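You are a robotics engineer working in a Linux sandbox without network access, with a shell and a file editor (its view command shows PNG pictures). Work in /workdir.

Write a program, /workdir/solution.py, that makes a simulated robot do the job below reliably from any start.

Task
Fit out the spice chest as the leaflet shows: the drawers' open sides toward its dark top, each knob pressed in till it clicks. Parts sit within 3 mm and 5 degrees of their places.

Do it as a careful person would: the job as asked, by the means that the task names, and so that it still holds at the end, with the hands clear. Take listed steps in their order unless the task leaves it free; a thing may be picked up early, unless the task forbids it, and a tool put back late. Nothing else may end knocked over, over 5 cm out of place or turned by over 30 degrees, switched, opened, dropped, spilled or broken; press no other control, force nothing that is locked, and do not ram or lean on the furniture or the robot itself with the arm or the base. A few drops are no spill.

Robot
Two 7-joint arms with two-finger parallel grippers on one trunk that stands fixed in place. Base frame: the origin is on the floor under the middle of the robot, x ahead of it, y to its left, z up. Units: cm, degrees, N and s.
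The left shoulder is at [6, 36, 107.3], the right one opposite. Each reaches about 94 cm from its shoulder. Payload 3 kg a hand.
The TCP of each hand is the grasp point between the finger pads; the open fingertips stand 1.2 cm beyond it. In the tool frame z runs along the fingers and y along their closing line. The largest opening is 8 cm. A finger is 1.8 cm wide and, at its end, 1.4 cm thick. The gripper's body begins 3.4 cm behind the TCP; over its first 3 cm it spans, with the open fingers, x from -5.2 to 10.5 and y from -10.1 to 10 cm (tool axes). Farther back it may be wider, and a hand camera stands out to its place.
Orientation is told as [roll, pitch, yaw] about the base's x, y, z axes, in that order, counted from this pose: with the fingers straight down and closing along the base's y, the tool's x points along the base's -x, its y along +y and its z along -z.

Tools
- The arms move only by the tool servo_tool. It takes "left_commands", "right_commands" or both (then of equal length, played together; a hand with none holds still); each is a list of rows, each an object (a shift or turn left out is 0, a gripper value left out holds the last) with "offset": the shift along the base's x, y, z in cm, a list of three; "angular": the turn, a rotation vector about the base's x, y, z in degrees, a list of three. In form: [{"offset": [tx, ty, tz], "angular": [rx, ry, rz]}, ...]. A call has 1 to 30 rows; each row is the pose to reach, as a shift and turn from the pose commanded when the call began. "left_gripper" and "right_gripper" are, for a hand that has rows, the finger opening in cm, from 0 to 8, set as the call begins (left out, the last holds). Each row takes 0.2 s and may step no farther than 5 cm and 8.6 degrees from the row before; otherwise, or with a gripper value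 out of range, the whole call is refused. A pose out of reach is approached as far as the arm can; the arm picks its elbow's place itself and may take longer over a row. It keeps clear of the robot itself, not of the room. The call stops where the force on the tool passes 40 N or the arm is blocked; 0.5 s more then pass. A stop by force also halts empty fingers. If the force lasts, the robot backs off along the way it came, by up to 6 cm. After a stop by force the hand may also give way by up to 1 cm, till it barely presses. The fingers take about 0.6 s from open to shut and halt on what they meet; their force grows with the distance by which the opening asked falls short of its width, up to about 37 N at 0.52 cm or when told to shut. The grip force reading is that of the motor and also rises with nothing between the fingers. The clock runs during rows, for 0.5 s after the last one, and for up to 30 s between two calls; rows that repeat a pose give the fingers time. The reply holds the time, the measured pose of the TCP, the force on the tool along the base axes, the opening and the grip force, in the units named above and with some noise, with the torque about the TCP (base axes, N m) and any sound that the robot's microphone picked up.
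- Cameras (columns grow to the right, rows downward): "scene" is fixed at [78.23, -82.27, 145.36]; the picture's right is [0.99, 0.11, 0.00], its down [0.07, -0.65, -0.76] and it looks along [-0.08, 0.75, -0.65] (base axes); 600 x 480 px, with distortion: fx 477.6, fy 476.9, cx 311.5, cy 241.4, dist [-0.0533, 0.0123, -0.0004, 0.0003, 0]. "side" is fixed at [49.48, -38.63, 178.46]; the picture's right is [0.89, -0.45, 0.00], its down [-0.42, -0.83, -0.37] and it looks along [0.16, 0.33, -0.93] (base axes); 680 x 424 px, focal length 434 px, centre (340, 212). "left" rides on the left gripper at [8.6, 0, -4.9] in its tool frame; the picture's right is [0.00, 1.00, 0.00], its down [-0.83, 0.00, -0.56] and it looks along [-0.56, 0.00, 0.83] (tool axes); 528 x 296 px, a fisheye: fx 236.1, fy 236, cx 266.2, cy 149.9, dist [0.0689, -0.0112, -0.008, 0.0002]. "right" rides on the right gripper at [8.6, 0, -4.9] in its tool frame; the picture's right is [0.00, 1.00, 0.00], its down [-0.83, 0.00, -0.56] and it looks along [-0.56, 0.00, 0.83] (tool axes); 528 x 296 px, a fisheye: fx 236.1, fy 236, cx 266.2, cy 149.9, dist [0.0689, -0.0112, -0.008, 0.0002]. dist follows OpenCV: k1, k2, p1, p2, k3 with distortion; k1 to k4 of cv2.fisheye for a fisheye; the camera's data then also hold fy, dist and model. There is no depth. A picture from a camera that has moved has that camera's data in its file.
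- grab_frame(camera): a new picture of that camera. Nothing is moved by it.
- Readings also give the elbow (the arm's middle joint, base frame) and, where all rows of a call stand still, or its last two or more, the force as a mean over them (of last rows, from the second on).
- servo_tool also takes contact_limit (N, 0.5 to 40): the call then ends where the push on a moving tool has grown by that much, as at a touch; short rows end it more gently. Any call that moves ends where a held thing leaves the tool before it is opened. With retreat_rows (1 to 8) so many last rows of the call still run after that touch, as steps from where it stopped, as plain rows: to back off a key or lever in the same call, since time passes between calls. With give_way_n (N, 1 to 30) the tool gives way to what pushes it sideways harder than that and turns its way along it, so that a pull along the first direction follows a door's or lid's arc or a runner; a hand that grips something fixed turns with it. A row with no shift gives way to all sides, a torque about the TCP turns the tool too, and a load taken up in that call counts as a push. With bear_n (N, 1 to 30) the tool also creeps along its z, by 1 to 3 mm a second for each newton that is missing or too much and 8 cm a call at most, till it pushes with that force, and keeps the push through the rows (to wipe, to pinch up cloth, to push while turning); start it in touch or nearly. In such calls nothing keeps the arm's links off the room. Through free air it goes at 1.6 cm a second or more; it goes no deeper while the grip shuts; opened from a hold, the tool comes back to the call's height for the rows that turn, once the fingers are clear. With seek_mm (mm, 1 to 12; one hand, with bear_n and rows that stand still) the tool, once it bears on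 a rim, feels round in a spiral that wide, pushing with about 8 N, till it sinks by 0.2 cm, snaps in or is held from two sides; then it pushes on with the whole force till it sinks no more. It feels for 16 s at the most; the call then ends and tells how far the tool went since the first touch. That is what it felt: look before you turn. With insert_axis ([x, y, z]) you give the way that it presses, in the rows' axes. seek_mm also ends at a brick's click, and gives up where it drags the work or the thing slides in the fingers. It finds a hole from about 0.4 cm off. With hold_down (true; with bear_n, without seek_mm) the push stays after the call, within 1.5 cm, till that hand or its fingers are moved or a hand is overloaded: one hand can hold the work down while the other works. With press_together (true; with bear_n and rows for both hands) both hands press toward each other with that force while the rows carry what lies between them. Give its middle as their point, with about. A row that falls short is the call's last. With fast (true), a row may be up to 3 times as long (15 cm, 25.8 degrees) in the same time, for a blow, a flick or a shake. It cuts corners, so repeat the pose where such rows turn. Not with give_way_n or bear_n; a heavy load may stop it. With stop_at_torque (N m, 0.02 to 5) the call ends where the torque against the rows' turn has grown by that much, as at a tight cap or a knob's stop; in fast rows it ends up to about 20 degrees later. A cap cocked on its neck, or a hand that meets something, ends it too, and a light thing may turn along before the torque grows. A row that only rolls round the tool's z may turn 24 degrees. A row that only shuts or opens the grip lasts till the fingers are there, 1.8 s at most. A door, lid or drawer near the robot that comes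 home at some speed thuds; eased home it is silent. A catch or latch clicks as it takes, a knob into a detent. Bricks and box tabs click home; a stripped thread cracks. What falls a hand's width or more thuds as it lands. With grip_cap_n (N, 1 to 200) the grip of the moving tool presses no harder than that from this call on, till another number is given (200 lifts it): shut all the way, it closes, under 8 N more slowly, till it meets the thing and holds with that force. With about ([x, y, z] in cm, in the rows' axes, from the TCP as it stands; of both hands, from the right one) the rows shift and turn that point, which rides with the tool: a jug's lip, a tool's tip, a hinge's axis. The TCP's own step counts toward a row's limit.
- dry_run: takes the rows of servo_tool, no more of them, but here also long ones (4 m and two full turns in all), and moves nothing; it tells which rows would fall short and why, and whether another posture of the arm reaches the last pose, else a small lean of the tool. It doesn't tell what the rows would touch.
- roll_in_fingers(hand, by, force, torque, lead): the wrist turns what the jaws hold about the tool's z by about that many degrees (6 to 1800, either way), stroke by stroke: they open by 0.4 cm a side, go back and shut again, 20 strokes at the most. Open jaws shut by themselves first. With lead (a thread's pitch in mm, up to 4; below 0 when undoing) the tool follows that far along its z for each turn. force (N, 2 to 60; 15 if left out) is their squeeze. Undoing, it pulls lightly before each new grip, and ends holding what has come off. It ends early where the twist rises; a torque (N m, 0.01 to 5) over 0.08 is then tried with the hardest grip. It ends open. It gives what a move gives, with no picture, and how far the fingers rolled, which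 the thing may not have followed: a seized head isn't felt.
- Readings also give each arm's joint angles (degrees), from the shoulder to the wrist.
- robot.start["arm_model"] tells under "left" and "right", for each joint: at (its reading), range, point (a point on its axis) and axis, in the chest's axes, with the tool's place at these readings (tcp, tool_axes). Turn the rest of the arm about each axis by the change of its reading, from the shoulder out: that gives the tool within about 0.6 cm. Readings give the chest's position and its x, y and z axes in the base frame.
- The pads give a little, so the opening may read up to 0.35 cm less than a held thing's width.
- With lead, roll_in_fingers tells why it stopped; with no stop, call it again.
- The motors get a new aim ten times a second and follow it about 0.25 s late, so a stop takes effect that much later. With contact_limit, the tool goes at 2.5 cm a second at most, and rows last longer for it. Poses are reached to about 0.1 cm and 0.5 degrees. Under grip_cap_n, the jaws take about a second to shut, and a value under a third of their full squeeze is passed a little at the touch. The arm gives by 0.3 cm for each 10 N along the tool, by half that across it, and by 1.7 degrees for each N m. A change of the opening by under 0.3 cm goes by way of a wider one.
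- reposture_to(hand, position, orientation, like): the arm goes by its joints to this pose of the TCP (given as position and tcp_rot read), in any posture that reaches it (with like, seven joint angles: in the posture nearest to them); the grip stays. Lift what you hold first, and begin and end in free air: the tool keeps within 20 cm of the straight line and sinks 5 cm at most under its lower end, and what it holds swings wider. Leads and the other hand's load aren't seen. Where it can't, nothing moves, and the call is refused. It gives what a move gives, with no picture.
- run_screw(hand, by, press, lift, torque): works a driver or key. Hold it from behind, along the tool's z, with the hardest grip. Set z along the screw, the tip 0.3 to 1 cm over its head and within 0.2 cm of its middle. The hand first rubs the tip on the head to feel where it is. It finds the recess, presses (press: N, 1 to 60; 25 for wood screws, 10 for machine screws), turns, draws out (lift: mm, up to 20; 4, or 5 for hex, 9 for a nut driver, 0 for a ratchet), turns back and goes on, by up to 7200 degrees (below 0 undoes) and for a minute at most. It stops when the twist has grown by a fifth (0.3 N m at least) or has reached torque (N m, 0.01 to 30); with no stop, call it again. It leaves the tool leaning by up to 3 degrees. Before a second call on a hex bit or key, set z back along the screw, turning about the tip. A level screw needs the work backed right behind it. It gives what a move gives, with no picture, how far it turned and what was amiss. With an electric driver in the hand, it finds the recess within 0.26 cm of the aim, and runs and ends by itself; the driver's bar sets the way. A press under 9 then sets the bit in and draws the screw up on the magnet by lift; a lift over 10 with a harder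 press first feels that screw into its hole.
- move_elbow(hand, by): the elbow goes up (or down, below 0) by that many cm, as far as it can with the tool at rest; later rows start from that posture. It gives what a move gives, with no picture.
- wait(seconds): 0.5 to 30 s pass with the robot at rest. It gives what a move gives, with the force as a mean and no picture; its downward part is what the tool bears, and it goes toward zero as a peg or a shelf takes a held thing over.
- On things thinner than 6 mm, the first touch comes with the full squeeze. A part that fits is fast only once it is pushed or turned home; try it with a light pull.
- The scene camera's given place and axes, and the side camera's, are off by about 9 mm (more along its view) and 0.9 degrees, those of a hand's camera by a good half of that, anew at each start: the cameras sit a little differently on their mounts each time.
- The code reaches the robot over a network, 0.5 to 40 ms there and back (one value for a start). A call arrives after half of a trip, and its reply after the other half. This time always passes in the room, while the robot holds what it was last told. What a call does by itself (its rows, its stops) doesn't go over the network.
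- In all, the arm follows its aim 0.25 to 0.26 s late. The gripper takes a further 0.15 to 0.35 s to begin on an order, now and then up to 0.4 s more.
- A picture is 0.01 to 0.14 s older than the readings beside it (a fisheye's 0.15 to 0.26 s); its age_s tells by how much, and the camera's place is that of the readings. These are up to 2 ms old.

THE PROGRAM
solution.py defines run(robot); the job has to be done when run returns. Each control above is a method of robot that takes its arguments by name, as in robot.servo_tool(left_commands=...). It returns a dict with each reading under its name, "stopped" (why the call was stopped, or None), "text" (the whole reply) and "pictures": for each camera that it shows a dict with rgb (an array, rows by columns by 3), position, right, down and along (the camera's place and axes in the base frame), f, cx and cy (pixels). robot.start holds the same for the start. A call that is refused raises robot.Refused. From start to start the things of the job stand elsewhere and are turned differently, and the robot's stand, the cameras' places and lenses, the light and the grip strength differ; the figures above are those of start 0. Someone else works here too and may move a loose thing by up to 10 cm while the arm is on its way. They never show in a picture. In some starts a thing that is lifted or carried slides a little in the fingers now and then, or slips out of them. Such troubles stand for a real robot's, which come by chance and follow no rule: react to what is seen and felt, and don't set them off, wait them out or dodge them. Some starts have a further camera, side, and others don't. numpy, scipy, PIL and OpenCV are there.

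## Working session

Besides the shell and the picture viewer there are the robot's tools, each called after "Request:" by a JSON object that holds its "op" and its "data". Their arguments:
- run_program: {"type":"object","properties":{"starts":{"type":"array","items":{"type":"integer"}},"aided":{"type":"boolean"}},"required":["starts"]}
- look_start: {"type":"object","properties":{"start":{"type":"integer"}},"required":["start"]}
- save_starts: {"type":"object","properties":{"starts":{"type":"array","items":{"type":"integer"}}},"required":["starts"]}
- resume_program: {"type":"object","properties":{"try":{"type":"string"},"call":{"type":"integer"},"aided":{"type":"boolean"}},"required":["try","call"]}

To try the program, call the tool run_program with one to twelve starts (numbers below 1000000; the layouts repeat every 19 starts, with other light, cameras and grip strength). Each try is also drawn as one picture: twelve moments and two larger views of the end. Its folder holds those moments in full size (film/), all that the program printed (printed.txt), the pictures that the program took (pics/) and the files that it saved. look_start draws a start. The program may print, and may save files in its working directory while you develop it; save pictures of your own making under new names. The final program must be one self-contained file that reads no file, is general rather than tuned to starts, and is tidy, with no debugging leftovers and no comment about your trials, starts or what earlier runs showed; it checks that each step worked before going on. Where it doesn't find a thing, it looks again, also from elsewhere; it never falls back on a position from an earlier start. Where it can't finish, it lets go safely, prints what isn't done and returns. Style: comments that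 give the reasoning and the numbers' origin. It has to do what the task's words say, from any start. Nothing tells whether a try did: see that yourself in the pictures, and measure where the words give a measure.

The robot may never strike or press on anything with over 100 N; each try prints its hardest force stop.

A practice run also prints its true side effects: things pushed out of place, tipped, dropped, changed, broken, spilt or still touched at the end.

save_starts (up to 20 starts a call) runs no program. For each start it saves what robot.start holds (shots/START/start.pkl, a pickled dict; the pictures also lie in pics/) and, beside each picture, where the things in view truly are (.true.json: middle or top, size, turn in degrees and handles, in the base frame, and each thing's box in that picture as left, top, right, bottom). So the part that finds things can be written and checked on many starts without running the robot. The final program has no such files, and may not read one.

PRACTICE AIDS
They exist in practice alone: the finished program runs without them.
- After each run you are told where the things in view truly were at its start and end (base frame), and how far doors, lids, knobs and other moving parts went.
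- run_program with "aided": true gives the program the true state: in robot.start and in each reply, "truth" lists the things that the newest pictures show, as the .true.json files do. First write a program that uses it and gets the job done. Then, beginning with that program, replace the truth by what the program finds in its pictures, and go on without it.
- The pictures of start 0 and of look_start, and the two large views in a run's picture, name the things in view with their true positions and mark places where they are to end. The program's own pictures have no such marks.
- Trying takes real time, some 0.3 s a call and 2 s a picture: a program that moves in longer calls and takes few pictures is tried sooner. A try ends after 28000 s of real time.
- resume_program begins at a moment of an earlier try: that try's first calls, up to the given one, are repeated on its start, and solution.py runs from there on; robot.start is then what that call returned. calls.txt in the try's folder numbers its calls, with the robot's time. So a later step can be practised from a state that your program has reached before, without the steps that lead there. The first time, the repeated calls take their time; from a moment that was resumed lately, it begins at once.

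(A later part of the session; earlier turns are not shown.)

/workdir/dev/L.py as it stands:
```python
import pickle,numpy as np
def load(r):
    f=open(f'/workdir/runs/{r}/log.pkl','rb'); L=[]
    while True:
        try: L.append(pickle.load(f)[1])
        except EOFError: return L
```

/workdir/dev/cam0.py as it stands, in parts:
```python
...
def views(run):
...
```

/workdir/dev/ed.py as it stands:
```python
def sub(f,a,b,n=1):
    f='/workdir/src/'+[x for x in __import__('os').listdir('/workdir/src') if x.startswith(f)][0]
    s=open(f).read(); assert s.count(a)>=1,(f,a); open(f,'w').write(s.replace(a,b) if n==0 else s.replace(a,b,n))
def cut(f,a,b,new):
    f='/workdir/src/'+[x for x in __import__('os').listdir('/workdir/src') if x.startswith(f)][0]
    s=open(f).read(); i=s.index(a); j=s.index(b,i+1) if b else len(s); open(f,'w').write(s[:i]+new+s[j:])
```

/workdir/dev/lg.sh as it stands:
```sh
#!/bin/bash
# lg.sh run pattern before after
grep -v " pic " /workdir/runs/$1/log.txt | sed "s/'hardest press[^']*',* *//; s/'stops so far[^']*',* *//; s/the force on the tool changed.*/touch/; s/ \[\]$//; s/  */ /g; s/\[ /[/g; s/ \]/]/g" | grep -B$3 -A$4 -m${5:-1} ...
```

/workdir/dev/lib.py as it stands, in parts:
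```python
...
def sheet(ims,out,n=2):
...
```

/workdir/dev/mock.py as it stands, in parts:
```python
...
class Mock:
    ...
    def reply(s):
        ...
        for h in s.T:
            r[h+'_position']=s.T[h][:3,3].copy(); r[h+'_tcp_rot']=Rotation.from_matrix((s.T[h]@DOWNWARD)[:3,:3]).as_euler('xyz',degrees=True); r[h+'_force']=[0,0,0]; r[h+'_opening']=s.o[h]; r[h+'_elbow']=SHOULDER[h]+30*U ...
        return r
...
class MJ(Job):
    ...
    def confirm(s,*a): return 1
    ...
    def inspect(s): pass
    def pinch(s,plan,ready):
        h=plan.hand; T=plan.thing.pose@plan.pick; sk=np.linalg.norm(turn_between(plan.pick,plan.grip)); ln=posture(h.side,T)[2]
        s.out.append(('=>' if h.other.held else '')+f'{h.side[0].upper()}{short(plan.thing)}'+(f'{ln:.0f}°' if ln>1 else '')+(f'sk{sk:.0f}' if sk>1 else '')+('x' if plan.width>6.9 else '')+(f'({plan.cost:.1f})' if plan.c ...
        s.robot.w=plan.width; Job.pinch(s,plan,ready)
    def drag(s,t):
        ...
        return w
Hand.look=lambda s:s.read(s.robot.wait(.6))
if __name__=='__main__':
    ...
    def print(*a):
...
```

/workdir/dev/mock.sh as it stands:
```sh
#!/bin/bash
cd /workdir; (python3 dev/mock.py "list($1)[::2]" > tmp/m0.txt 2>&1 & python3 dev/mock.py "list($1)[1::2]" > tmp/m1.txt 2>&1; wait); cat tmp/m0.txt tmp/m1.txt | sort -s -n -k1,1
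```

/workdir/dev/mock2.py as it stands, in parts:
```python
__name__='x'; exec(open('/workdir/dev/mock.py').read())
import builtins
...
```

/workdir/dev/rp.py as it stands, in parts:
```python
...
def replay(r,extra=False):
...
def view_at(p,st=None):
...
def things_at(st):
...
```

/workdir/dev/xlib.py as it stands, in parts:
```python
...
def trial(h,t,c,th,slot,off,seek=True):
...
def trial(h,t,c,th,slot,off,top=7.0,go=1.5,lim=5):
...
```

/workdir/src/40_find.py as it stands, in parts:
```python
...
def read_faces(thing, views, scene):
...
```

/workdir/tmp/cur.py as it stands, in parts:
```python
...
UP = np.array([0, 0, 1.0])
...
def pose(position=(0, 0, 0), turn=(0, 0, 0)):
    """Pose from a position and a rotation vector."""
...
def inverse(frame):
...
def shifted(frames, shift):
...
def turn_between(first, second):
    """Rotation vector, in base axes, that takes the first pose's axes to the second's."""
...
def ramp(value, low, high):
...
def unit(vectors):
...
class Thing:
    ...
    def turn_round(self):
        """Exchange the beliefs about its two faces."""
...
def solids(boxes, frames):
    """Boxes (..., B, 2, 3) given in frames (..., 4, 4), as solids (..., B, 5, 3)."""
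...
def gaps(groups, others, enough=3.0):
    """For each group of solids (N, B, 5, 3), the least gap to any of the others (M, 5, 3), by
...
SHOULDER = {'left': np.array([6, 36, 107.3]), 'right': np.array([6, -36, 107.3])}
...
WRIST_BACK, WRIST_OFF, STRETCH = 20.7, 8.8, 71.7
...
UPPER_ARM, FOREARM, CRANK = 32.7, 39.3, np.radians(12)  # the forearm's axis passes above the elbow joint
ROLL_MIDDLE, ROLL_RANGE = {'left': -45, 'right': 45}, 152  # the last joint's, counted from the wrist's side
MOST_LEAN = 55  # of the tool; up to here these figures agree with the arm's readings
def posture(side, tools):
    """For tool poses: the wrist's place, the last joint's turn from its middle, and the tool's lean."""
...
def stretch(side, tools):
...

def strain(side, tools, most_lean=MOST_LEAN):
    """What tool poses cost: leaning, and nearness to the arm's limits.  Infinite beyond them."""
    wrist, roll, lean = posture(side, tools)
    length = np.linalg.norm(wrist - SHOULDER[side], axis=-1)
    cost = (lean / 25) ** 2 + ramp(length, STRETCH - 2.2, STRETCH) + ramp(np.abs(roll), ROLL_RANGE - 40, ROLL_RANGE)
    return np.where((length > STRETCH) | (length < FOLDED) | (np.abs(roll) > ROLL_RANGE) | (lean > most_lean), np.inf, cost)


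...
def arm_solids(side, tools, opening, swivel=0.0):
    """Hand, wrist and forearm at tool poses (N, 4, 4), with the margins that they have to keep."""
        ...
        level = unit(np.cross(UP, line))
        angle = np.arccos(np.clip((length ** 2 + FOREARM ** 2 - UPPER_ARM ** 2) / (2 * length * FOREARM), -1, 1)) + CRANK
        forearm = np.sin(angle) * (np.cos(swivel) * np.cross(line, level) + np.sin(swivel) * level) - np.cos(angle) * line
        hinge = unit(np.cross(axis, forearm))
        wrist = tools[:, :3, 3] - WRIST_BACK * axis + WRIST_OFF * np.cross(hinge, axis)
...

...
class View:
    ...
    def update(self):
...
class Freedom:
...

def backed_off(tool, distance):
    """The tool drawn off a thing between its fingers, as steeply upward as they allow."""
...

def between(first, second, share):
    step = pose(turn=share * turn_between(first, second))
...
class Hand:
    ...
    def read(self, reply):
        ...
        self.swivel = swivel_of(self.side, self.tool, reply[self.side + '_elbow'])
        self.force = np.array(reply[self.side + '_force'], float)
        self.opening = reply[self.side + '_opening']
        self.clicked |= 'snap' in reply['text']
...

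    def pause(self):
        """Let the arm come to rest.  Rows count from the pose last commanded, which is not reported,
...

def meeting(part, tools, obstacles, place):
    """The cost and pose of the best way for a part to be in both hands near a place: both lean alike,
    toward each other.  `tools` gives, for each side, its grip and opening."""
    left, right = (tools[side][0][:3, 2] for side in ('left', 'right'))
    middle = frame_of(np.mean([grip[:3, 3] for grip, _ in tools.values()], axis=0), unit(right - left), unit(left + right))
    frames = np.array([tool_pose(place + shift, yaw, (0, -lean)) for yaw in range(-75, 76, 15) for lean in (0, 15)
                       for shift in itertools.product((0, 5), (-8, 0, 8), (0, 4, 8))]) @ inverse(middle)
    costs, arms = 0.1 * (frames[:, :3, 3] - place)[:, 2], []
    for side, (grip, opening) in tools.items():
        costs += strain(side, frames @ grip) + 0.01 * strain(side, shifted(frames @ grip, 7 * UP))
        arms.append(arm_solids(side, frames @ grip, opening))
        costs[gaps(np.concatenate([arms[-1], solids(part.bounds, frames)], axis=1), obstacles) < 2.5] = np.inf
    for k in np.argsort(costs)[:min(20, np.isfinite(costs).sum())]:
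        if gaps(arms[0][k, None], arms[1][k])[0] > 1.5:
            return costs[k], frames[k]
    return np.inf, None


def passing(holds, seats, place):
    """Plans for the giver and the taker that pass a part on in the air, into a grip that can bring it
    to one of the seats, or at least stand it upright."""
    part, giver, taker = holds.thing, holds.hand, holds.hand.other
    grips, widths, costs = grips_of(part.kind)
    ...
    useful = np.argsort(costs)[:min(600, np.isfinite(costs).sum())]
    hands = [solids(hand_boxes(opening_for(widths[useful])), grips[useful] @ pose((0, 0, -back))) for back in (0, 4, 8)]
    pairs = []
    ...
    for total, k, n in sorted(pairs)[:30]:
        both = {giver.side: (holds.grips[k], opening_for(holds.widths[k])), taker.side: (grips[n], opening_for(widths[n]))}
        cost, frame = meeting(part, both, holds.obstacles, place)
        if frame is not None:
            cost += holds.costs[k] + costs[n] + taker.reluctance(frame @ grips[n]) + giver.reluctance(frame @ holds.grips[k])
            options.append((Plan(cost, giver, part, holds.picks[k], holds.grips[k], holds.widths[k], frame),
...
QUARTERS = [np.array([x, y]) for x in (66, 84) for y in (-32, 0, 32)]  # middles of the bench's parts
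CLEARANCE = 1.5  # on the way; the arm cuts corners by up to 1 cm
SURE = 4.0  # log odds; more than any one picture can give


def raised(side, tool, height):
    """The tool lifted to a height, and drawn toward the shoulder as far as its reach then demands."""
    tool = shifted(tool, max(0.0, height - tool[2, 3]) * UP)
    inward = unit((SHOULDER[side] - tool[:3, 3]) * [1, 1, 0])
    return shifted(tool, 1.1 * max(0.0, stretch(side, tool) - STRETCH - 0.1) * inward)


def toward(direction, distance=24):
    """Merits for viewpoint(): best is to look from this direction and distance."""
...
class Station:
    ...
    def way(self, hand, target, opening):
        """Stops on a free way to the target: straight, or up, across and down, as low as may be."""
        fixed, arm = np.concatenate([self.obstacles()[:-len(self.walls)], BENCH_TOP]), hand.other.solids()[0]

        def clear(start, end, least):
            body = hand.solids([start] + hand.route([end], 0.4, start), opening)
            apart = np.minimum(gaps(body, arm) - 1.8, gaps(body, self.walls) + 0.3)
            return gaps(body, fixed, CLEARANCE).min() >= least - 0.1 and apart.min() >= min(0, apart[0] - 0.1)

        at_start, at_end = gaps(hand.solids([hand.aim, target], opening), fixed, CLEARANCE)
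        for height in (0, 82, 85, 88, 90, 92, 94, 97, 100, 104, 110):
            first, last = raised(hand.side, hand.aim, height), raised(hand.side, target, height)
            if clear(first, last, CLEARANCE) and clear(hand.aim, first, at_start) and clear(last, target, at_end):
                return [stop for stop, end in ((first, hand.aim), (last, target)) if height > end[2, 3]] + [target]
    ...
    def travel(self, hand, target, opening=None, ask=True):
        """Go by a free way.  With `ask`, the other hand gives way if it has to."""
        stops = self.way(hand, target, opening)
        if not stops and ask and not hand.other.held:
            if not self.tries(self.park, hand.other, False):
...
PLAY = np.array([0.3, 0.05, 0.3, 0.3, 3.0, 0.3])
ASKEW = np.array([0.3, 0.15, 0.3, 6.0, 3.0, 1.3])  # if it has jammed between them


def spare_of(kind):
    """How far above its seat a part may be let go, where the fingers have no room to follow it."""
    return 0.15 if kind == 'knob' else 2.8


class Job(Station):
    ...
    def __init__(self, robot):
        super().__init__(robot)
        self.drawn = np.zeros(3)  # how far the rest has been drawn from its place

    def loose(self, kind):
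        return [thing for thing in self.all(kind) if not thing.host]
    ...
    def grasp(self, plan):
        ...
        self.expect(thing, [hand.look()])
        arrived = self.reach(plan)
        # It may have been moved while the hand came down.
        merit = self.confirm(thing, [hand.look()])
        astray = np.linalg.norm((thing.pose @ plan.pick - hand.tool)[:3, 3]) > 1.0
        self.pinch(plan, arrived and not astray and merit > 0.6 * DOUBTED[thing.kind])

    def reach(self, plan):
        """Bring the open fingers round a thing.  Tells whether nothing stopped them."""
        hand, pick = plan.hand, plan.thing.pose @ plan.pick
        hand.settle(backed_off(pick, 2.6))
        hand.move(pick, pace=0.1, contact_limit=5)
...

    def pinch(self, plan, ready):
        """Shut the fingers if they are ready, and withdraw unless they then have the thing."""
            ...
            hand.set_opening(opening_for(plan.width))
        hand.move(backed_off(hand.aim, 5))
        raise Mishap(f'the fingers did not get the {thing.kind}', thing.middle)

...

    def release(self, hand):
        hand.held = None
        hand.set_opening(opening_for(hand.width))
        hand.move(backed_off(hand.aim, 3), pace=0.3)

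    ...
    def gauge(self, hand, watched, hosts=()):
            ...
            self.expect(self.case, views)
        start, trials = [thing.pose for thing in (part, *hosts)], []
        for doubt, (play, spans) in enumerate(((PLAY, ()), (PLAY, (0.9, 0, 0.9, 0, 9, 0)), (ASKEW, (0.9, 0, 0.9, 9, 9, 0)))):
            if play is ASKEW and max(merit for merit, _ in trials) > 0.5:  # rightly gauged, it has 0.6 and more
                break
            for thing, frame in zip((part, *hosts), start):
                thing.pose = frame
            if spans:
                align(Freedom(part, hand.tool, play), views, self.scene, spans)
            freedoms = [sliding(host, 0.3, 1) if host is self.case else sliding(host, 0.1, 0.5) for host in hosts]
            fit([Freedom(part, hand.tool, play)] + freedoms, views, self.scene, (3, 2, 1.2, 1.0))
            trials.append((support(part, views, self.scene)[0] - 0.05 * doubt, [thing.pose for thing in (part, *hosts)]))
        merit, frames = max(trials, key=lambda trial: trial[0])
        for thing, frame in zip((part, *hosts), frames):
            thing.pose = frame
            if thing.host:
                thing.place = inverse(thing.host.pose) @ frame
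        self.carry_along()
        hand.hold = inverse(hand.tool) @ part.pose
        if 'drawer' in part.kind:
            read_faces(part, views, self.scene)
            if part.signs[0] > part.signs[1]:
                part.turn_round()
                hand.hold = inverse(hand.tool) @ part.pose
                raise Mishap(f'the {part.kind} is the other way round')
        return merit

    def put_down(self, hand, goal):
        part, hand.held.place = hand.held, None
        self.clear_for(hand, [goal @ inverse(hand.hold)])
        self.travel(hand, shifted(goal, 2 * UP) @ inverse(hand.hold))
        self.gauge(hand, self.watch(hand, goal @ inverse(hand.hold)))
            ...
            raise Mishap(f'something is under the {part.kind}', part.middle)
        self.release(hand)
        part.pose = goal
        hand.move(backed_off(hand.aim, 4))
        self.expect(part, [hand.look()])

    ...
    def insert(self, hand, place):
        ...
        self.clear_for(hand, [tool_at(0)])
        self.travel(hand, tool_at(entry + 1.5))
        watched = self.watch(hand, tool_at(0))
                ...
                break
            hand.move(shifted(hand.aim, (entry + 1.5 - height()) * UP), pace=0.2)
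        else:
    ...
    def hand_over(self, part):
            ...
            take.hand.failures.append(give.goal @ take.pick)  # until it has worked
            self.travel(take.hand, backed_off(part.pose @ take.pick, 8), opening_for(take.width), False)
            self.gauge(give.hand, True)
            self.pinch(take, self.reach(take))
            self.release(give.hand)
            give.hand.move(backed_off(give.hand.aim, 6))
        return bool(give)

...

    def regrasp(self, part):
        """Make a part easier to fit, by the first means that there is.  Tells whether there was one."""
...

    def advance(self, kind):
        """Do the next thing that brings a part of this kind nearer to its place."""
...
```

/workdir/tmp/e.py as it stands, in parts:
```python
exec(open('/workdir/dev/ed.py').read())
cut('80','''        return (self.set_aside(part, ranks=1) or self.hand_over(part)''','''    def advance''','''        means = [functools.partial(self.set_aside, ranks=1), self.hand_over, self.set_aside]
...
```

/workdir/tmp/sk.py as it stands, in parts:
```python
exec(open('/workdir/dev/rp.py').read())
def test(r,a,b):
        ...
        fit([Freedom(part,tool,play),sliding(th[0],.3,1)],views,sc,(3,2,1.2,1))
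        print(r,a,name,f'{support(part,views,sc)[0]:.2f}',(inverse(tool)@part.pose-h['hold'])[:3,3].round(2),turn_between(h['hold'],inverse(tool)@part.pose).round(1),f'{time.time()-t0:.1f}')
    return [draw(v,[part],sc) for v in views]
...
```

```bash
cd /workdir; cp -r src old/src_020b 2>/dev/null; cat > tmp/e1.py <<'EOF'
exec(open('/workdir/dev/ed.py').read())
# --- bend of the wrist
sub('27','''def strain(side, tools, most_lean=MOST_LEAN):
    """What tool poses cost: leaning, and nearness to the arm's limits.  Infinite beyond them."""
    wrist, roll, lean = posture(side, tools)
    length = np.linalg.norm(wrist - SHOULDER[side], axis=-1)
    cost = (lean / 25) ** 2 + ramp(length, STRETCH - 2.2, STRETCH) + ramp(np.abs(roll), ROLL_RANGE - 40, ROLL_RANGE)
''','''def forearm_slant(length):
    """The angle between the forearm and the line from the shoulder to the wrist, when that is this long."""
    return np.arccos(np.clip((length ** 2 + FOREARM ** 2 - UPPER_ARM ** 2) / (2 * length * FOREARM), -1, 1)) + CRANK


def strain(side, tools, most_lean=MOST_LEAN):
    """What tool poses cost: leaning, and nearness to the arm's limits.  Infinite beyond them."""
    wrist, roll, lean = posture(side, tools)
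    line, length = unit(wrist - SHOULDER[side]), np.linalg.norm(wrist - SHOULDER[side], axis=-1)
    cost = (lean / 25) ** 2 + ramp(length, STRETCH - 2.2, STRETCH) + ramp(np.abs(roll), ROLL_RANGE - 40, ROLL_RANGE)
    # The wrist may flip over where the tool comes to point higher than the forearm.
    slant = forearm_slant(length)[..., None]
    above = np.sin(slant) * line + np.cos(slant) * unit(UP - line * line[..., 2:])
    cost += 2 * ramp((above * tools[..., :3, 2]).sum(axis=-1), -0.2, 0.3)
''')
sub('27','''        angle = np.arccos(np.clip((length ** 2 + FOREARM ** 2 - UPPER_ARM ** 2) / (2 * length * FOREARM), -1, 1)) + CRANK
        forearm = np.sin(angle) * (np.cos(swivel) * np.cross(line, level) + np.sin(swivel) * level) - np.cos(angle) * line
''','''        slant = forearm_slant(length)
        forearm = np.sin(slant) * (np.cos(swivel) * np.cross(line, level) + np.sin(swivel) * level) - np.cos(slant) * line
''')
sub('50','''        self.force = np.array(reply[self.side + '_force'], float)
''','''        twist, bend = reply[self.side + '_joint angles'][4:6]
        self.flipped = abs(twist) > 100 and bend < 0  # the wrist is bent backward, where it has only 33 degrees of travel
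''')
sub('50','''    def pause(self):''','''    def unflip(self):
        """Go by the joints to the posture of the start, high above the bench and far from the wall."""
        self.move(raised(self.side, self.aim, 102))
        self.call(self.robot.reposture_to, hand=self.side, position=[60, SHOULDER[self.side][1] / 2, 106],
                  orientation=[0, 0, 0], like=list(self.robot.start[self.side + '_joint angles']))
        self.aim = self.tool.copy()

    def pause(self):''')
cut('70','def raised(side','def toward(','')
sub('50','''def between(first''','''def raised(side, tool, height):
    """The tool lifted to a height, and drawn toward the shoulder as far as its reach then demands."""
    tool = shifted(tool, max(0.0, height - tool[2, 3]) * UP)
    inward = unit((SHOULDER[side] - tool[:3, 3]) * [1, 1, 0])
    return shifted(tool, 1.1 * max(0.0, stretch(side, tool) - STRETCH - 0.1) * inward)


def between(first''')
sub('70','''        stops = self.way(hand, target, opening)
        if not stops and ask''','''        if hand.flipped and ask and self.tries(self.park, hand.other, False):
            self.tries(hand.unflip)
        stops = self.way(hand, target, opening)
        if not stops and ask''')
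# --- second look
sub('80','''        merit = self.confirm(thing, [hand.look()])
        astray = np.linalg.norm((thing.pose @ plan.pick - hand.tool)[:3, 3]) > 1.0
        self.pinch(plan, arrived and not astray and merit > 0.6 * DOUBTED[thing.kind])
''','''        views = [hand.look()]
        gone = self.confirm(thing, views) < 0.6 * DOUBTED[thing.kind] and support(thing, views, self.scene)[1] > 15
        astray = np.linalg.norm((thing.pose @ plan.pick - hand.tool)[:3, 3]) > 1.0
        self.pinch(plan, arrived and not astray and not gone)
''')
# --- hand-over
cut('60','def meeting(','def passing(','''def meeting(part, tools, obstacles, place):
    """The cost and pose of the best way for a part to be in both hands near a place: both lean alike,
    toward each other.  `tools` gives, for each hand, its grip and opening."""
    left, right = (tools[hand][0][:3, 2] for hand in sorted(tools, key=lambda hand: hand.side))
    middle = frame_of(np.mean([grip[:3, 3] for grip, _ in tools.values()], axis=0), unit(right - left), unit(left + right))
    frames = np.array([tool_pose(place + shift, yaw, (0, -lean)) for yaw in range(-75, 76, 15) for lean in (0, 15)
                       for shift in itertools.product((0, 5), (-8, 0, 8), (0, 4, 8))]) @ inverse(middle)
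    costs, arms = 0.1 * (frames[:, :3, 3] - place)[:, 2], {}
    for hand, (grip, opening) in tools.items():
        costs += strain(hand.side, frames @ grip) + 0.01 * strain(hand.side, drawn_back(frames @ grip, 8))
        costs += hand.reluctance(frames @ grip)
        arms[hand] = arm_solids(hand.side, frames @ grip, opening)
        costs[gaps(np.concatenate([arms[hand], solids(part.bounds, frames)], axis=1), obstacles) < 2.5] = np.inf
    for k in np.argsort(costs)[:min(20, np.isfinite(costs).sum())]:
        # One hand has to come and the other to go, each along its own axis.
        if all((gaps(arm_solids(hand.side, np.array([drawn_back(frames[k] @ grip, back) for back in (0, 4, 8)]), opening),
                     arms[hand.other][k]) > [1.5, 1.5, 2.5]).all() for hand, (grip, opening) in tools.items()):
            return costs[k], frames[k]
    return np.inf, None


''')
sub('60','''        both = {giver.side: (holds.grips[k], opening_for(holds.widths[k])), taker.side: (grips[n], opening_for(widths[n]))}''','''        both = {giver: (holds.grips[k], opening_for(holds.widths[k])), taker: (grips[n], opening_for(widths[n]))}''')
sub('60','''costs[n] + taker.reluctance(frame @ grips[n]) + giver.reluctance(frame @ holds.grips[k])''','''costs[n]''')
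sub('60','''grips[useful] @ pose((0, 0, -back)))''','''drawn_back(grips[useful], back))''')
sub('50','''def backed_off(tool''','''def drawn_back(tools, distance):
    return tools @ pose((0, 0, -distance))


def backed_off(tool''')
sub('80','''        arrived = self.reach(plan)
''','''        arrived = self.reach(plan, backed_off)
''')
sub('80','''self.pinch(plan, arrived and not astray and not gone)''','''self.pinch(plan, arrived and not astray and not gone, backed_off)''')
sub('80','''    def reach(self, plan):
        """Bring the open fingers round a thing.  Tells whether nothing stopped them."""
        hand, pick = plan.hand, plan.thing.pose @ plan.pick
        hand.settle(backed_off(pick, 2.6))''','''    def reach(self, plan, off):
        """Bring the open fingers round a thing, from the side that `off` leads to.  Tells whether
        nothing stopped them."""
        hand, pick = plan.hand, plan.thing.pose @ plan.pick
        hand.settle(off(pick, 2.6))''')
sub('80','def pinch(self, plan, ready):','def pinch(self, plan, ready, off):')
sub('80','''        hand.move(backed_off(hand.aim, 5))
        raise Mishap(f'the fingers did''','''        hand.move(off(hand.aim, 5))
        raise Mishap(f'the fingers did''')
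sub('80','''    def release(self, hand):
        hand.held = None
        hand.set_opening(opening_for(hand.width))
        hand.move(backed_off(hand.aim, 3), pace=0.3)''','''    def release(self, hand, off=backed_off, distance=3):
        hand.held = None
        hand.set_opening(opening_for(hand.width))
        hand.move(off(hand.aim, distance), pace=0.3)''')
sub('80','''        self.release(hand)
        part.pose = goal
        hand.move(backed_off(hand.aim, 4))
''','''        self.release(hand, distance=7)
        part.pose = goal
''')
sub('80','''backed_off(part.pose @ take.pick, 8)''','''drawn_back(part.pose @ take.pick, 8)''')
sub('80','''            self.pinch(take, self.reach(take))
            self.release(give.hand)
            give.hand.move(backed_off(give.hand.aim, 6))
''','''            self.pinch(take, self.reach(take, drawn_back), drawn_back)
            self.release(give.hand, drawn_back, 8)
''')
# --- a means that keeps failing gives way to the others
cut('80','    def regrasp(self','    def advance(','''    def stand_up(self, part):
        return self.set_aside(part, ranks=1)

    def regrasp(self, part):
        """Make a part easier to fit, by the first means that there is.  One that has failed twice goes
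        to the end of the list.  Tells whether there was any."""
        means = [self.stand_up, self.hand_over, self.set_aside]
        if not any(hand.held for hand in self.hands):  # what stands would fall over if it were dragged
            means += [self.uncover, self.drag] if part.upright else [self.drag, self.uncover]
        for way in sorted(means, key=lambda way: self.failed[way, part] // 2):
            self.failed[way, part] += 1  # until it has worked
            done = way(part)
            self.failed[way, part] -= 1
            if done:
                return True
        return False

''')
sub('80','''        self.drawn = np.zeros(3)  # how far the rest has been drawn from its place
''','''        self.drawn = np.zeros(3)  # how far the rest has been drawn from its place
        self.failed = collections.Counter()  # how often each means of regrasping has failed with each part
''')
EOF
python3 tmp/e1.py; grep -n "\.force" src/*.py dev/dbg.py dev/mock.py
python3 - <<'EOF'
s=open('/workdir/dev/mock.py').read()
s=s.replace("r[h+'_elbow']=SHOULDER[h]+30*UP","r[h+'_elbow']=SHOULDER[h]+30*UP; r[h+'_joint angles']=[0,0,0,90,0,50,0]")
s=s.replace("def pinch(s,plan,ready):","def pinch(s,plan,ready,off):").replace("Job.pinch(s,plan,ready)","Job.pinch(s,plan,ready,off)")
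s=s.replace("Hand.look=lambda","support=lambda *a:(1,50)\nHand.look=lambda")
open('/workdir/dev/mock.py','w').write(s)
EOF
python3 tmp/h.py
```

```text
noway left [60.115 -1.495 89.48 ] [  -1.707   -7.303 -193.157] other [ 68.8   -16.922  95.559] [ 45.  -0. -90.]
[np.float64(3.0), np.float64(3.0), np.float64(3.0), np.float64(3.0), np.float64(3.0), np.float64(3.0), np.float64(3.0)]
[3. 3. 3. 3. 3. 3. 3. 3. 3. 3. 3. 3. 3. 3. 3. 3. 3.] [3. 3. 3. 3. 3. 3. 3. 3. 3. 3. 3. 3. 3. 3. 3. 3.]
OK 68 sd [ 77. -22. 76.] up[ 0. 1. -0.] cpu9 Rsd7°x(14.1) =>Lsd45°x(14.1) 
```

```bash
cd /workdir; cat > tmp/pv.py <<'EOF'
exec(open('/workdir/dev/rp.py').read())
def test(r,a,b):
    P={p['i']:p for p in replay(r)}; st=P[a]['state']; views=[view_at(P[i],st) for i in (a,b)]; views[1].slack=5*SHAKE
    th=things_at(st); h=st['hands'][P[a]['side']]; part=th[h['held']]; tool=views[0].tool; sc=[t for t in th if not t.lost]; best=(0,None)
    for pv in (0,-18,18,-36,36,-54,54):
        part.pose=tool@pose(turn=(0,pv,0))@h['hold']; t0=time.time()
        for v in views: v.shake[:]=0; v.update()
        align(Freedom(part,tool,PLAY),views,sc,(1.3,0,1.3,0,9,0))
        fit([Freedom(part,tool,PLAY),sliding(th[0],.3,1)],views,sc,(3,2,1.2,1))
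        m=support(part,views,sc); ch=inverse(tool)@part.pose@inverse(h['hold'])
        print(r,a,pv,f'{m[0]:.2f} {m[1]}',ch[:3,3].round(2),turn_between(np.eye(4),ch).round(1),f'{time.time()-t0:.1f}')
        if m[0]>best[0]: best=(m[0],part.pose)
    part.pose=best[1]
    return [draw(v,[part],sc) for v in views]
sheet(test('020_start75',84,85),'a.png',2)
EOF
python3 tmp/pv.py
```

```text
020_start75 84 0 0.35 404 [ 0.86 -0.01  1.08] [-0.1 -3.1  0.1] 0.3
020_start75 84 -18 0.38 254 [0.39 0.01 0.56] [  0.  -29.    0.1] 0.2
020_start75 84 18 0.31 354 [-0.2  -0.04 -0.16] [ 0.  22.4  0. ] 0.3
020_start75 84 -36 0.80 277 [-0.06  0.11  1.6 ] [ -0.4 -31.8  -0.1] 0.3
020_start75 84 36 0.28 313 [-1.18  0.01  1.28] [-0.  33.2  0. ] 0.3
020_start75 84 -54 0.28 178 [0.12 0.04 0.92] [ -0.1 -55.    0.2] 0.3
020_start75 84 54 0.31 250 [-0.4  -0.07 -0.47] [-0.1 46.7 -0. ] 0.2
```

```bash
cd /workdir; python3 - <<'EOF'
import glob,re,collections,numpy as np
D=collections.defaultdict(list)
for f in sorted(glob.glob('runs/01[4-9]_*/log.txt')+glob.glob('runs/020_*/log.txt')):
    kind=None
    for l in open(f):
        m=re.match(r'>> grasp \w+ ([a-z ]+)@',l)
        if m: kind=m[1]
        m=re.match(r'<< gauge \w+ (\w+) .*= ([\d.]+) hold',l)
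        if m: D[kind,m[1]].append((float(m[2]),f[5:-8]))
for k,v in sorted(D.items(),key=str):
    a=np.array([x[0] for x in v]); print(k,len(a),np.percentile(a,[0,2,5,10,50]).round(2),[x for x in v if x[0]<.5][:6])
EOF
```

```text
('divider', 'True') 100 [0.59 0.6  0.65 0.69 0.79] []
('knob', 'False') 37 [0.38 0.49 0.56 0.7  0.8 ] [(0.38, '020_start70')]
('knob', 'True') 83 [0.52 0.59 0.65 0.69 0.79] []
('lower shelf', 'False') 1 [0.99 0.99 0.99 0.99 0.99] []
('lower shelf', 'True') 53 [0.65 0.66 0.68 0.69 0.8 ] []
('small drawer', 'False') 6 [0.73 0.73 0.74 0.74 0.8 ] []
('small drawer', 'True') 218 [0.09 0.28 0.45 0.63 0.73] [(0.32, '017_start58'), (0.28, '017_start58'), (0.35, '017_start58'), (0.29, '017_start58'), (0.34, '017_start58'), (0.47, '017_start58')]
('upper shelf', 'False') 1 [0.75 0.75 0.75 0.75 0.75] []
('upper shelf', 'True') 49 [0.6  0.6  0.62 0.66 0.78] []
('wide drawer', 'False') 1 [0.87 0.87 0.87 0.87 0.87] []
('wide drawer', 'True') 50 [0.61 0.63 0.63 0.68 0.75] []
```

```bash
cd /workdir; cat > tmp/e2.py <<'EOF'
exec(open('/workdir/dev/ed.py').read())
sub('80','''ASKEW = np.array([0.3, 0.15, 0.3, 6.0, 3.0, 1.3])  # if it has jammed between them
''','''ASKEW = np.array([0.3, 0.15, 0.3, 6.0, 3.0, 1.3])  # if it has jammed between them
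# Ever wider searches for a held part: its play, a pivot to begin with, the spans of align(), and
# by how much the result has to be better for that.
SEARCHES = ([(PLAY, 0, (), 0.0), (PLAY, 0, (0.9, 0, 0.9, 0, 9, 0), 0.05), (ASKEW, 0, (0.9, 0, 0.9, 9, 9, 0), 0.1)]
            + [(PLAY, pivot, (1.8, 0, 1.8, 0, 9, 0), 0.18) for pivot in (0, -17, 17, -34, 34, -51, 51, -68, 68)])
GAUGED = 0.5  # share of a held part's edges that show; where it is rightly gauged, 0.6 and more do
''')
cut('80','''        start, trials = [thing.pose for thing in (part, *hosts)], []''','''    def put_down''','''        start, trials = [thing.pose for thing in (part, *hosts)], []
        for play, pivot, spans, doubt in SEARCHES:
            if len(trials) > 1 and max(merit for merit, _ in trials) > GAUGED:
                break
            for thing, frame in zip((part, *hosts), start):
                thing.pose = frame
            part.pose = hand.tool @ pose(turn=(0, pivot, 0)) @ hand.hold
            if spans:
                align(Freedom(part, hand.tool, play), views, self.scene, spans)
            freedoms = [sliding(host, 0.3, 1) if host is self.case else sliding(host, 0.1, 0.5) for host in hosts]
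            fit([Freedom(part, hand.tool, play)] + freedoms, views, self.scene, (3, 2, 1.2, 1.0))
            trials.append((support(part, views, self.scene)[0] - doubt, [thing.pose for thing in (part, *hosts)]))
        merit, frames = max(trials, key=lambda trial: trial[0])
        for thing, frame in zip((part, *hosts), frames):
            thing.pose = frame
            if thing.host:
                thing.place = inverse(thing.host.pose) @ frame
        self.carry_along()
        hand.hold = inverse(hand.tool) @ part.pose
        if 'drawer' in part.kind and merit > GAUGED:
            read_faces(part, views, self.scene)
            if part.signs[0] > part.signs[1]:
                part.turn_round()
                hand.hold = inverse(hand.tool) @ part.pose
                raise Mishap(f'the {part.kind} is the other way round')
        if np.linalg.norm(turn_between(start[0], part.pose)) > 14:  # the hand may have no room to make up for it
            raise Mishap(f'the {part.kind} has turned in the fingers')
        return merit

''')
EOF
python3 tmp/e2.py; sed -n 120,300p src/40_find.py; W=200 dev/lg.sh 020_start75 "gauge.*= 0.3" 22 3
```

```text
def views_of(place, views, within=42):
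    return [view for view in views if np.linalg.norm(view.eye - place) < within]


def around(place, distance):
    return np.clip([place[:2] - distance, place[:2] + distance], BENCH[0] - 2, BENCH[1] + 2)


def paint(thing, views, scene):
    """The share of the thing's faces that have the right colour in the views."""
    good = count = 0
    for view in views:
        points, darker = thing.shape.faces(to_local(thing.pose, view.eye))
        points = to_world(thing.pose, points)
        pixels = view.pixels(points)
        shows = view.covers(points, pixels)
        shows[shows] = ~view.hidden(points[shows], [other for other in scene if other is not thing])
        if shows.any():
            tint = view.tints(pixels[None, shows])[0]
            if thing.kind == 'knob':
                match = darkness(tint)
            elif 'drawer' in thing.kind:  # inside a drawer the pale wood looks reddish too
                match = np.where(darker[shows], redness(tint), woodiness(tint) - 0.5 * redness(tint))
            else:
                match = woodiness(tint)
            good, count = good + match.sum(), count + shows.sum()
    return good / max(count, 1)


def rating(thing, views, scene):
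    """How well the views bear out a thing, from 0 to 1.  Few points prove little."""
    share, count = support(thing, views, scene)
    return share * count / (count + 8) * paint(thing, views, scene)


# Ratings under which a thing is not believed.  The pale boards' edges show poorly against each other.
BELIEVED = {'case': 0.45, 'lower shelf': 0.4, 'upper shelf': 0.4, 'divider': 0.38, 'small drawer': 0.5,
            'wide drawer': 0.5, 'knob': 0.5, 'rest': 0.45, 'rack': 0.55}
CERTAIN = 0.8  # no need to look further
# Ratings under which a thing that has been found is given up.  A knob in a shadow shows little outline.
DOUBTED = {kind: 0.25 if kind == 'knob' else 0.85 * least for kind, least in BELIEVED.items()}


def set_mount(views, mount):
    for view in views:
        view.camera.mount[:], view.shake[:] = mount, 0
        view.update()


def calibrate(frame, views, mount):
    """First correction of a camera's mount, which may be off by more than a wall's thickness: the case
    is lined up in each of its pictures by itself, then the mount is set so that these agree.
    Returns the support that the case then has, its pose and the mount."""
    set_mount(views, mount)
    case, traces = Thing('case', frame), []
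    for view in views:
        align(sliding(case), [view], [], (1.8, 1.8, 0, 0, 0, 4), steps=8)
        fit([sliding(case)], [view], [], (2,))
        for trace in traces_of([case], [view], []):
            trace.snap(1.5)
            traces.append(trace)
        case.pose = frame
    for tolerance in (8, 4, 2):
        adjust(traces, [sliding(case)], tolerance, True)
    fit([sliding(case)], views, [], (3, 3, 2, 1.2, 1.0), calibrate=True)
    return support(case, views, [])[0], case.pose, views[0].camera.mount.copy()


def case_guesses(views, region):
    """Places where the case may be, each with its four ways round."""
    for rim in Slice(views, region, TABLE + RIM).rectangles(np.array([9.0, 9.0]), [], 3, stride=2, edge_weight=0.3):
        yield [rim @ level_pose(0, 0, -RIM, 90 * quarter) for quarter in range(4)]


def calibrate_on_case(views):
    """The case is found first, as it is large enough to show before the cameras are corrected.  Placed
    and turned rightly, it has a support of 0.75 and more; any other way round, under 0.65.  Returns its pose."""
    for frames in list(case_guesses(views, BENCH)):
        best = []
        for camera in dict.fromkeys(view.camera for view in views):
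            own = [view for view in views if view.camera is camera]
            near, trials = sorted(own, key=lambda view: np.linalg.norm(view.eye - frames[0][:3, 3]))[:4], []
            for depth in (0, 1.3, -1.3, 2.3, -2.3):  # the error along the view is the hardest to get hold of
                trials += [calibrate(frame, near, [0, 0, depth, 0, 0, 0]) for frame in frames]
                share, frame, mount = max(trials, key=lambda trial: trial[0])
                if share > 0.72:
                    break
            set_mount(own, mount)
            best.append((share, frame))
        share, frame = max(best, key=lambda trial: trial[0])
        if share > 0.55:
            return frame
    return None


def upright_guesses(kind, views, region, known, count):
    """Poses in which a boxy thing might stand as it was laid out.  Like all guesses, each is a list of
    the ways round that fill the same space."""
    shape, ground = SHAPES[kind], TABLE + REST_FLOOR * (kind in BOARDS)
    plane = Slice(views, region, ground + shape.high[2])
    return [[shifted(top, -shape.high[2] * UP)]
            for top in plane.rectangles(shape.high[:2], [] if kind == 'rest' else known, count + 4)]


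def knob_guesses(views, region, known, count, anywhere):
    """Poses in which a knob might stand or lie on the bench, or else lean any way on anything."""
    heights = np.arange(HEAD_RADIUS, 11, 0.7) if anywhere else (HEAD_RADIUS, HEAD)
    planes = [Slice(views, region, TABLE + height) for height in heights]
    blobs = np.array([(cv2.GaussianBlur(plane.dark, (0, 0), 0.4 / CELL) - 0.7 * cv2.GaussianBlur(plane.dark, (0, 0), 1.6 / CELL))
                      * (~plane.inside(known, 0.5) & (plane.seen > 0.3)) for plane in planes])
    peaks = np.argwhere((blobs == ndimage.maximum_filter(blobs, (1 + 2 * anywhere, 9, 9))) & (blobs > 0.1))
    guesses = []
    for level, *cell in sorted(map(tuple, peaks), key=lambda peak: -blobs[peak])[:2 * count + 10]:
        tips = (0, 38, LYING, 115, 180) if anywhere else (0,) if level else (LYING, 180)
        guesses.append([level_pose(*planes[level].grid[tuple(cell)], yaw) @ pose(turn=(0, tip, 0)) @ pose((0, 0, -HEAD))
                        for tip in tips for yaw in range(0, 360 if tip % 180 else 1, 30)])
    return guesses


def rated(kind, guesses, views, known, freedom):
    """Fit the best way round of each guess.  Returns pairs of a rating and a thing."""
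    results = []
    for frames in guesses:
        things = [Thing(kind, frame) for frame in frames]
        near = views_of(things[0].middle, views)
        if len(things) > 1:
            things = sorted(things, key=lambda thing: -paint(thing, near, known))[:4 if kind == 'knob' else 1]
        for thing in things:
            fit([freedom(thing, 0.7)], near, known, (2.5, 2, 1.2, 1.0))
            results.append((rating(thing, near, known), thing))
    return results


def overlaps(thing, others):
    """Whether a thing would be in the same place as another, or in the bench or the leaflet."""
    return gaps(solids_of([thing])[None], np.concatenate([solids_of(others), BENCH_TOP, LEAFLET])).min() < -0.5


def face_sign(thing, side, view, scene):
    """Log odds, from one view, that this face of a drawer is open, or that of a shelf grooved.
    Strips across the face are compared in the middle and at the ends."""
    square = side * unit(to_local(thing.pose, view.eye) - thing.centre)[1]
    drawer, length = 'drawer' in thing.kind, thing.half[0]
    across = [0.27 - length, 1 - length, 0, length - 1, length - 0.27] if drawer else [-0.9, -0.2, 0, 0.2, 0.9]
    heights = np.arange(3, 5.3, 0.4) if drawer else np.arange(0.5, DEPTH)
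    points = to_world(thing.pose, [[x, side * thing.half[1], z] for z in heights for x in across])
    pixels = view.pixels(points)
    shows = view.covers(points, pixels) & ~view.hidden(points, [other for other in scene if other is not thing])
    tint = view.tints(pixels.reshape(-1, 5, 2))[shows.reshape(-1, 5).all(axis=1)]
    if square < 0.3 or len(tint) < 3:
        return 0.0
    shade = tint.mean(axis=2)
    if drawer:
        # Inside is darker and warmer than the walls' ends: by 0.55 and more where it is seen
        # squarely, against under 0.3 on the closed face.
        look = tint[..., 0] - tint[..., 2] - 0.5 * shade
        return np.clip((np.median(look[:, 1:4]) - np.median(look[:, [0, 4]]) - 0.3) / 0.07, -3 * ramp(square, 0.35, 0.65), 3)
    # A groove differs in brightness from its flanks by 0.2 and more, plain wood by under 0.03.
    flanks = shade[:, [0, 4]]
    stripe = np.abs(shade[:, 1:4] - flanks.mean(axis=1, keepdims=True)).max(axis=1) - np.ptp(flanks, axis=1) / 2
    return np.clip((np.median(stripe) - 0.07) / 0.025, -3, 3)


def read_faces(thing, views, scene):
    thing.signs += [sum(face_sign(thing, side, view, scene) for view in views_of(thing.middle, views))
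                    for side in (-1, 1)]


#435 654.0 r n11 {'t_limit': 6} [73.4 -6.33 83.31] [0.2 11.6 62.4] F [-0.3 0.6 -0.3] o 0.0 
#436 656.5 r n11 {'t_limit': 8} [73.49 -6.27 82.99] [0. 11.4 62.4] F [0.3 0.2 0.1] o 0.0 ["stopped in row 10 (right hand): touch
#437 657.3 r n1 [73.54 -6.31 86.9] [0. 11.4 62.3] F [0.8 -0.2 -0.5] o 0.0 
<< press right small drawer@[73.4 -6.6 78.2] = 
>> advance small drawer
>> grasp right small drawer@[86.2 -24.6 77.6] cost 1.8 w 7.1 at [85.82 -24.74 80.4] [2. -7. 19.]
#438 659.9 r n9 {'gripper': 8.0} [85.69 -24.79 87.33] [0. -7.6 18.8] F [-0.8 -0.5 0.2] o 7.97 
#439 660.7 r n0 {'by': 20} [85.7 -24.79 87.33] [-0.1 -7.7 18.9] F [0. -0.5 0.4] o 7.97 ['right hand out of reach, approached as far as the arm can: row 1']
<< confirm small drawer@[86.3 -24.5 77.6] = 0.82 moved [0.01 0.05] 0.6
#442 663.3 r n4 [85.83 -24.74 83.01] [-0.1 -7.6 19.4] F [0.8 -0.3 -0.4] o 7.97 
#444 666.3 r n7 {'t_limit': 5} [85.88 -24.68 80.38] [-0.1 -7.6 19.4] F [1. -0.2 1.] o 7.97 
<< confirm small drawer@[86.2 -24.6 77.6] = 0.55 moved [-0.01 -0.02] 0.7
#447 668.9 r n1 {'gripper': 0.0} [85.87 -24.68 80.41] [-0.2 -7.6 19.5] F [0.5 -0.5 -0.5] o 7.12 
#448 670.5 r n5 [85.81 -24.61 82.84] [-0.2 -7.6 19.5] F [0.6 0. -0.6] o 7.09 
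>> insert right [-3.95 5.4 0.58]
#449 673.6 l n13 [55.92 37.98 103.08] [0.2 0. 0.] F [0.1 0.5 -0.9] o 7.99 
#450 676.7 r n12 [76.74 0.52 89.46] [0.1 -7.3 -27.8] F [-0.2 0.2 -0.3] o 7.09 
#451 677.7 r n0 {'by': 20} [76.74 0.49 89.44] [0. -7.3 -27.8] F [-0.4 -0.7 -1.3] o 7.09 ['right hand out of reach, approached as far as the arm can: row 1']
#452 681.4 l n15 {'gripper': 8.0} [76.59 20.75 97.97] [-6.5 -24.6 -83.8] F [0. 0. -0.3] o 7.99 
#453 682.6 l n3 [80.16 17.95 96.92] [0.1 -29.7 -100.] F [-0.2 -0.1 -0.5] o 7.99 
<< watch right [76.65 0.62 80.98] = True 
<< confirm case@[70.5 -0.6 78.1] = 0.83 moved [0.1 -0.03] 0.1
<< gauge right True = 0.31 hold [0.72 0. 1.06 -0.13 -3.09 0.1] case [0.07 -0.01] 0.2 in case [-3.85 5.08 7.9]
#458 687.5 r n3 [77.32 0.35 89.57] [-0.2 -4.1 -27.9] F [-1.6 0.9 3.6] o 7.09 
#460 689.4 r n1 [77.35 0.37 89.56] [-0.3 -4.2 -28.] F [-3.5 0.4 3.] o 7.09 
#462 691.1 r n1 [77.33 0.36 89.57] [-0.2 -4.2 -27.9] F [-2.5 1.9 3.4] o 7.09 
```

```bash
cd /workdir; cat > tmp/e3.py <<'EOF'
exec(open('/workdir/dev/ed.py').read())
sub('70','''CLEARANCE = 1.5  # on the way; the arm cuts corners by up to 1 cm
''','''CLEARANCE = 1.5  # on the way; the arm cuts corners by up to 1 cm
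SAG = 1.2  # more for a hand that carries something, which may slide down in the fingers
''')
sub('70','''hand.other.solids()[0]

        def clear(''','''hand.other.solids()[0]
        clearance = CLEARANCE + SAG * bool(hand.held)

        def clear(''')
sub('70','''gaps(body, fixed, CLEARANCE).min() >= least''','''gaps(body, fixed, clearance).min() >= least''')
sub('70','''opening), fixed, CLEARANCE)
        for height''','''opening), fixed, CLEARANCE)
        for height''')
sub('70','if clear(first, last, CLEARANCE)','if clear(first, last, clearance)')
sub('80','tool_at(entry + 1.5))','tool_at(entry + 2))')
sub('80','(entry + 1.5 - height())','(entry + 2 - height())')
EOF
python3 tmp/e3.py; dev/mock.sh "range(19)"
```

```text
0 OK cpu30 t480 n240 Rsd >[70,-42] Lsd >[62,40] Rc ~case[-12,0] Lls8° Lus Ld Ld Rsd Rsd Lsd Rsd Rwd Lk Lk Lk8° Lk8° Lk15° 
1 OK cpu31 t425 n213 Lc ~case[-5,0] Lus ~rest[-1,0] Lls Lus Ld Ld Rsd Rsd Rsd Rsd12°sk10(4.7) Rwd8° Lk nw Lk nw Lk nw Lk nw Rk15°(3.7) 
2 OK cpu15 t449 n227 Rwd >[62,-22] Lc ~case[-4,0] Lus ~rest[-4,1] Lls Lus Ld Ld Rsd Rsd Rsd Rsd Rwd8° Lk Lk Lk Lk Lk15° 
3 OK cpu18 t501 n240 Rsd >[78,-38] Rk23°(5.6) >[68,20] Lc8° ~case[-11,-12] Lus ~rest[-3,1] Lls4°sk4 Lus Ld Ld Rsd Rsdx Rsd15° Rsd15° Rwd8° Lk Lk Lk Lk Lk15° 
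4 OK cpu15 t428 n210 Lus ~rest[-5,1] Lls Lus ~rest[1,0] Lus Ld Ld Rsd Rsd Rsd8° Rsd15°x Rwd Lk Lk Lk Lk Lk8° 
5 OK cpu16 t454 n226 Rk22°(4.1) >[60,-34] Lc ~case[-3,-1] Lus ~rest[-2,0] Lls Lus Ld Ld Rsd Rsd Rsd8° Rsd15°x Rwd8° Rk Lk Lk Lk Lk8° 
6 OK cpu17 t486 n240 Rk >[66,-34] nw Lk >[70,42] nw Lc ~case[-7,0] Lls Lus Ld Ld Rsd Rsd Rsdx Rsd15°x Lwd8° Rk Lk nw Lk nw Lk Lk15° 
7 OK cpu13 t422 n209 Lc ~case[-4,-2] Lus ~rest[-3,0] Lls8° Lus Ld Ld Lsd Rsd Rsd Rsd15°x(3.4) Rwd Lk nw Lk Lk Lk !Trouble: the left hand did not arrive: no way is free. nw Lk37°(6.3) 
8 OK cpu13 t456 n231 Lus ~rest[-3,0] Lls Lus Ld Ld Rsd Rsd Rsd Rsd15°x Rwd Lk Lk Lk Rk Rc(5.0) ~case[-1,-12] Lk38°(7.6) 
9 OK cpu16 t486 n232 Rsd >[62,-36] Rsd >[72,-44] Lc ~case[-4,-3] Lls Lus Ld Ld Rsd Rsd Rsdx Rsdx Rwd9°sk5 Lk Lk Lk Lk Rk15° 
10 OK cpu12 t450 n219 Rwd >[66,-44] Lc ~case[-5,0] Lls Lus Ld Ld Rsd Rsd Rsd Rsd31°sk10(7.7) >[80,-22] Rsd8° Rwd Lk nw Lk nw Lk Lk Lk23°(3.7) 
11 OK cpu17 t467 n236 Lk8° >[60,46] nw Lus ~rest[-5,0] Lls Lus ~rest[1,0] Lus Ld Ld Rsd Rsd Rsd8° Rsdx Rwd Lk Lk Lk Lk Rc(3.2) ~case[0,-7] Lk 
12 OK cpu14 t472 n229 Rk23°(4.6) >[60,-26] Lc ~case[-4,-2] Lus ~rest[-1,1] Lls8° Lus Ld Ld Lsd Rsd Rsd15°x Rsd22°(3.4) >[80,-24] Rsd Rwd8° Rk nw Lk nw Lk Lk Lk23°(3.3) 
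13 OK cpu13 t457 n220 Rwd >[62,-30] Lc ~case[-5,0] Lls8° Lus Ld Ld Lsd Rsd Rsd Rsd25°sk10(7.2) Rwd Lk nw Lk Lk8° Lk8° Rk15° 
14 OK cpu13 t399 n203 Lus ~rest[-3,0] Lls8° Lus Ld Ld Rsd Rsd Rsd15°(3.9) Rsd30°x(8.5) Rwd Lk nw Lk !Trouble: the left hand did not arrive: no way is free. nw Lk nw Lk Lk23°(4.7) 
15 OK cpu16 t528 n257 Lk >[70,42] nw Rk30°(8.4) >[64,-46] nw Rk >[78,-36] nw Lc ~case[-7,0] Lus ~rest[-2,2] Lls8° Lus Ld Ld Rsd Lsd Rsd Rsd8° Rwd8° Lk Rk nw Rk Lk8° nw Lk23°(3.1) 
16 FAIL cpu11 t362 n186 Rsd >[80,-48] nw Lk >[72,34] nw Rc ~case[-10,1] Lus ~rest[-1,1] Lls8° Lus Ld Ld Rsd Rsd Rsd Rsd15° Rwd Lk nw Lk !Trouble: the left hand did not arrive: no way is free. !Trouble: the left hand did not arrive: no way is free. !Trouble: the left hand did not arrive: no way is free. !Trouble: the left hand did not arrive: no way is free. 
17 OK cpu14 t505 n249 Lk23°(4.3) >[76,42] nw Rk8° >[76,-44] nw Lc ~case[-6,0] Lus ~rest[-4,0] Lls Lus Ld Ld Rsd Rsd Rsd Rsd15°x Rwd8° Lk Lk Lk Rk Lk 
18 OK cpu13 t451 n216 Rwd >[62,-24] Rsd >[66,-40] Lc ~case[-9,-11] Lls Lus Ld Ld8° Rsd Rsd Rsd7° Rsd8°x nw Rwd Lk nw Lk Lk Lk8° Lk23°(3.1) 
```

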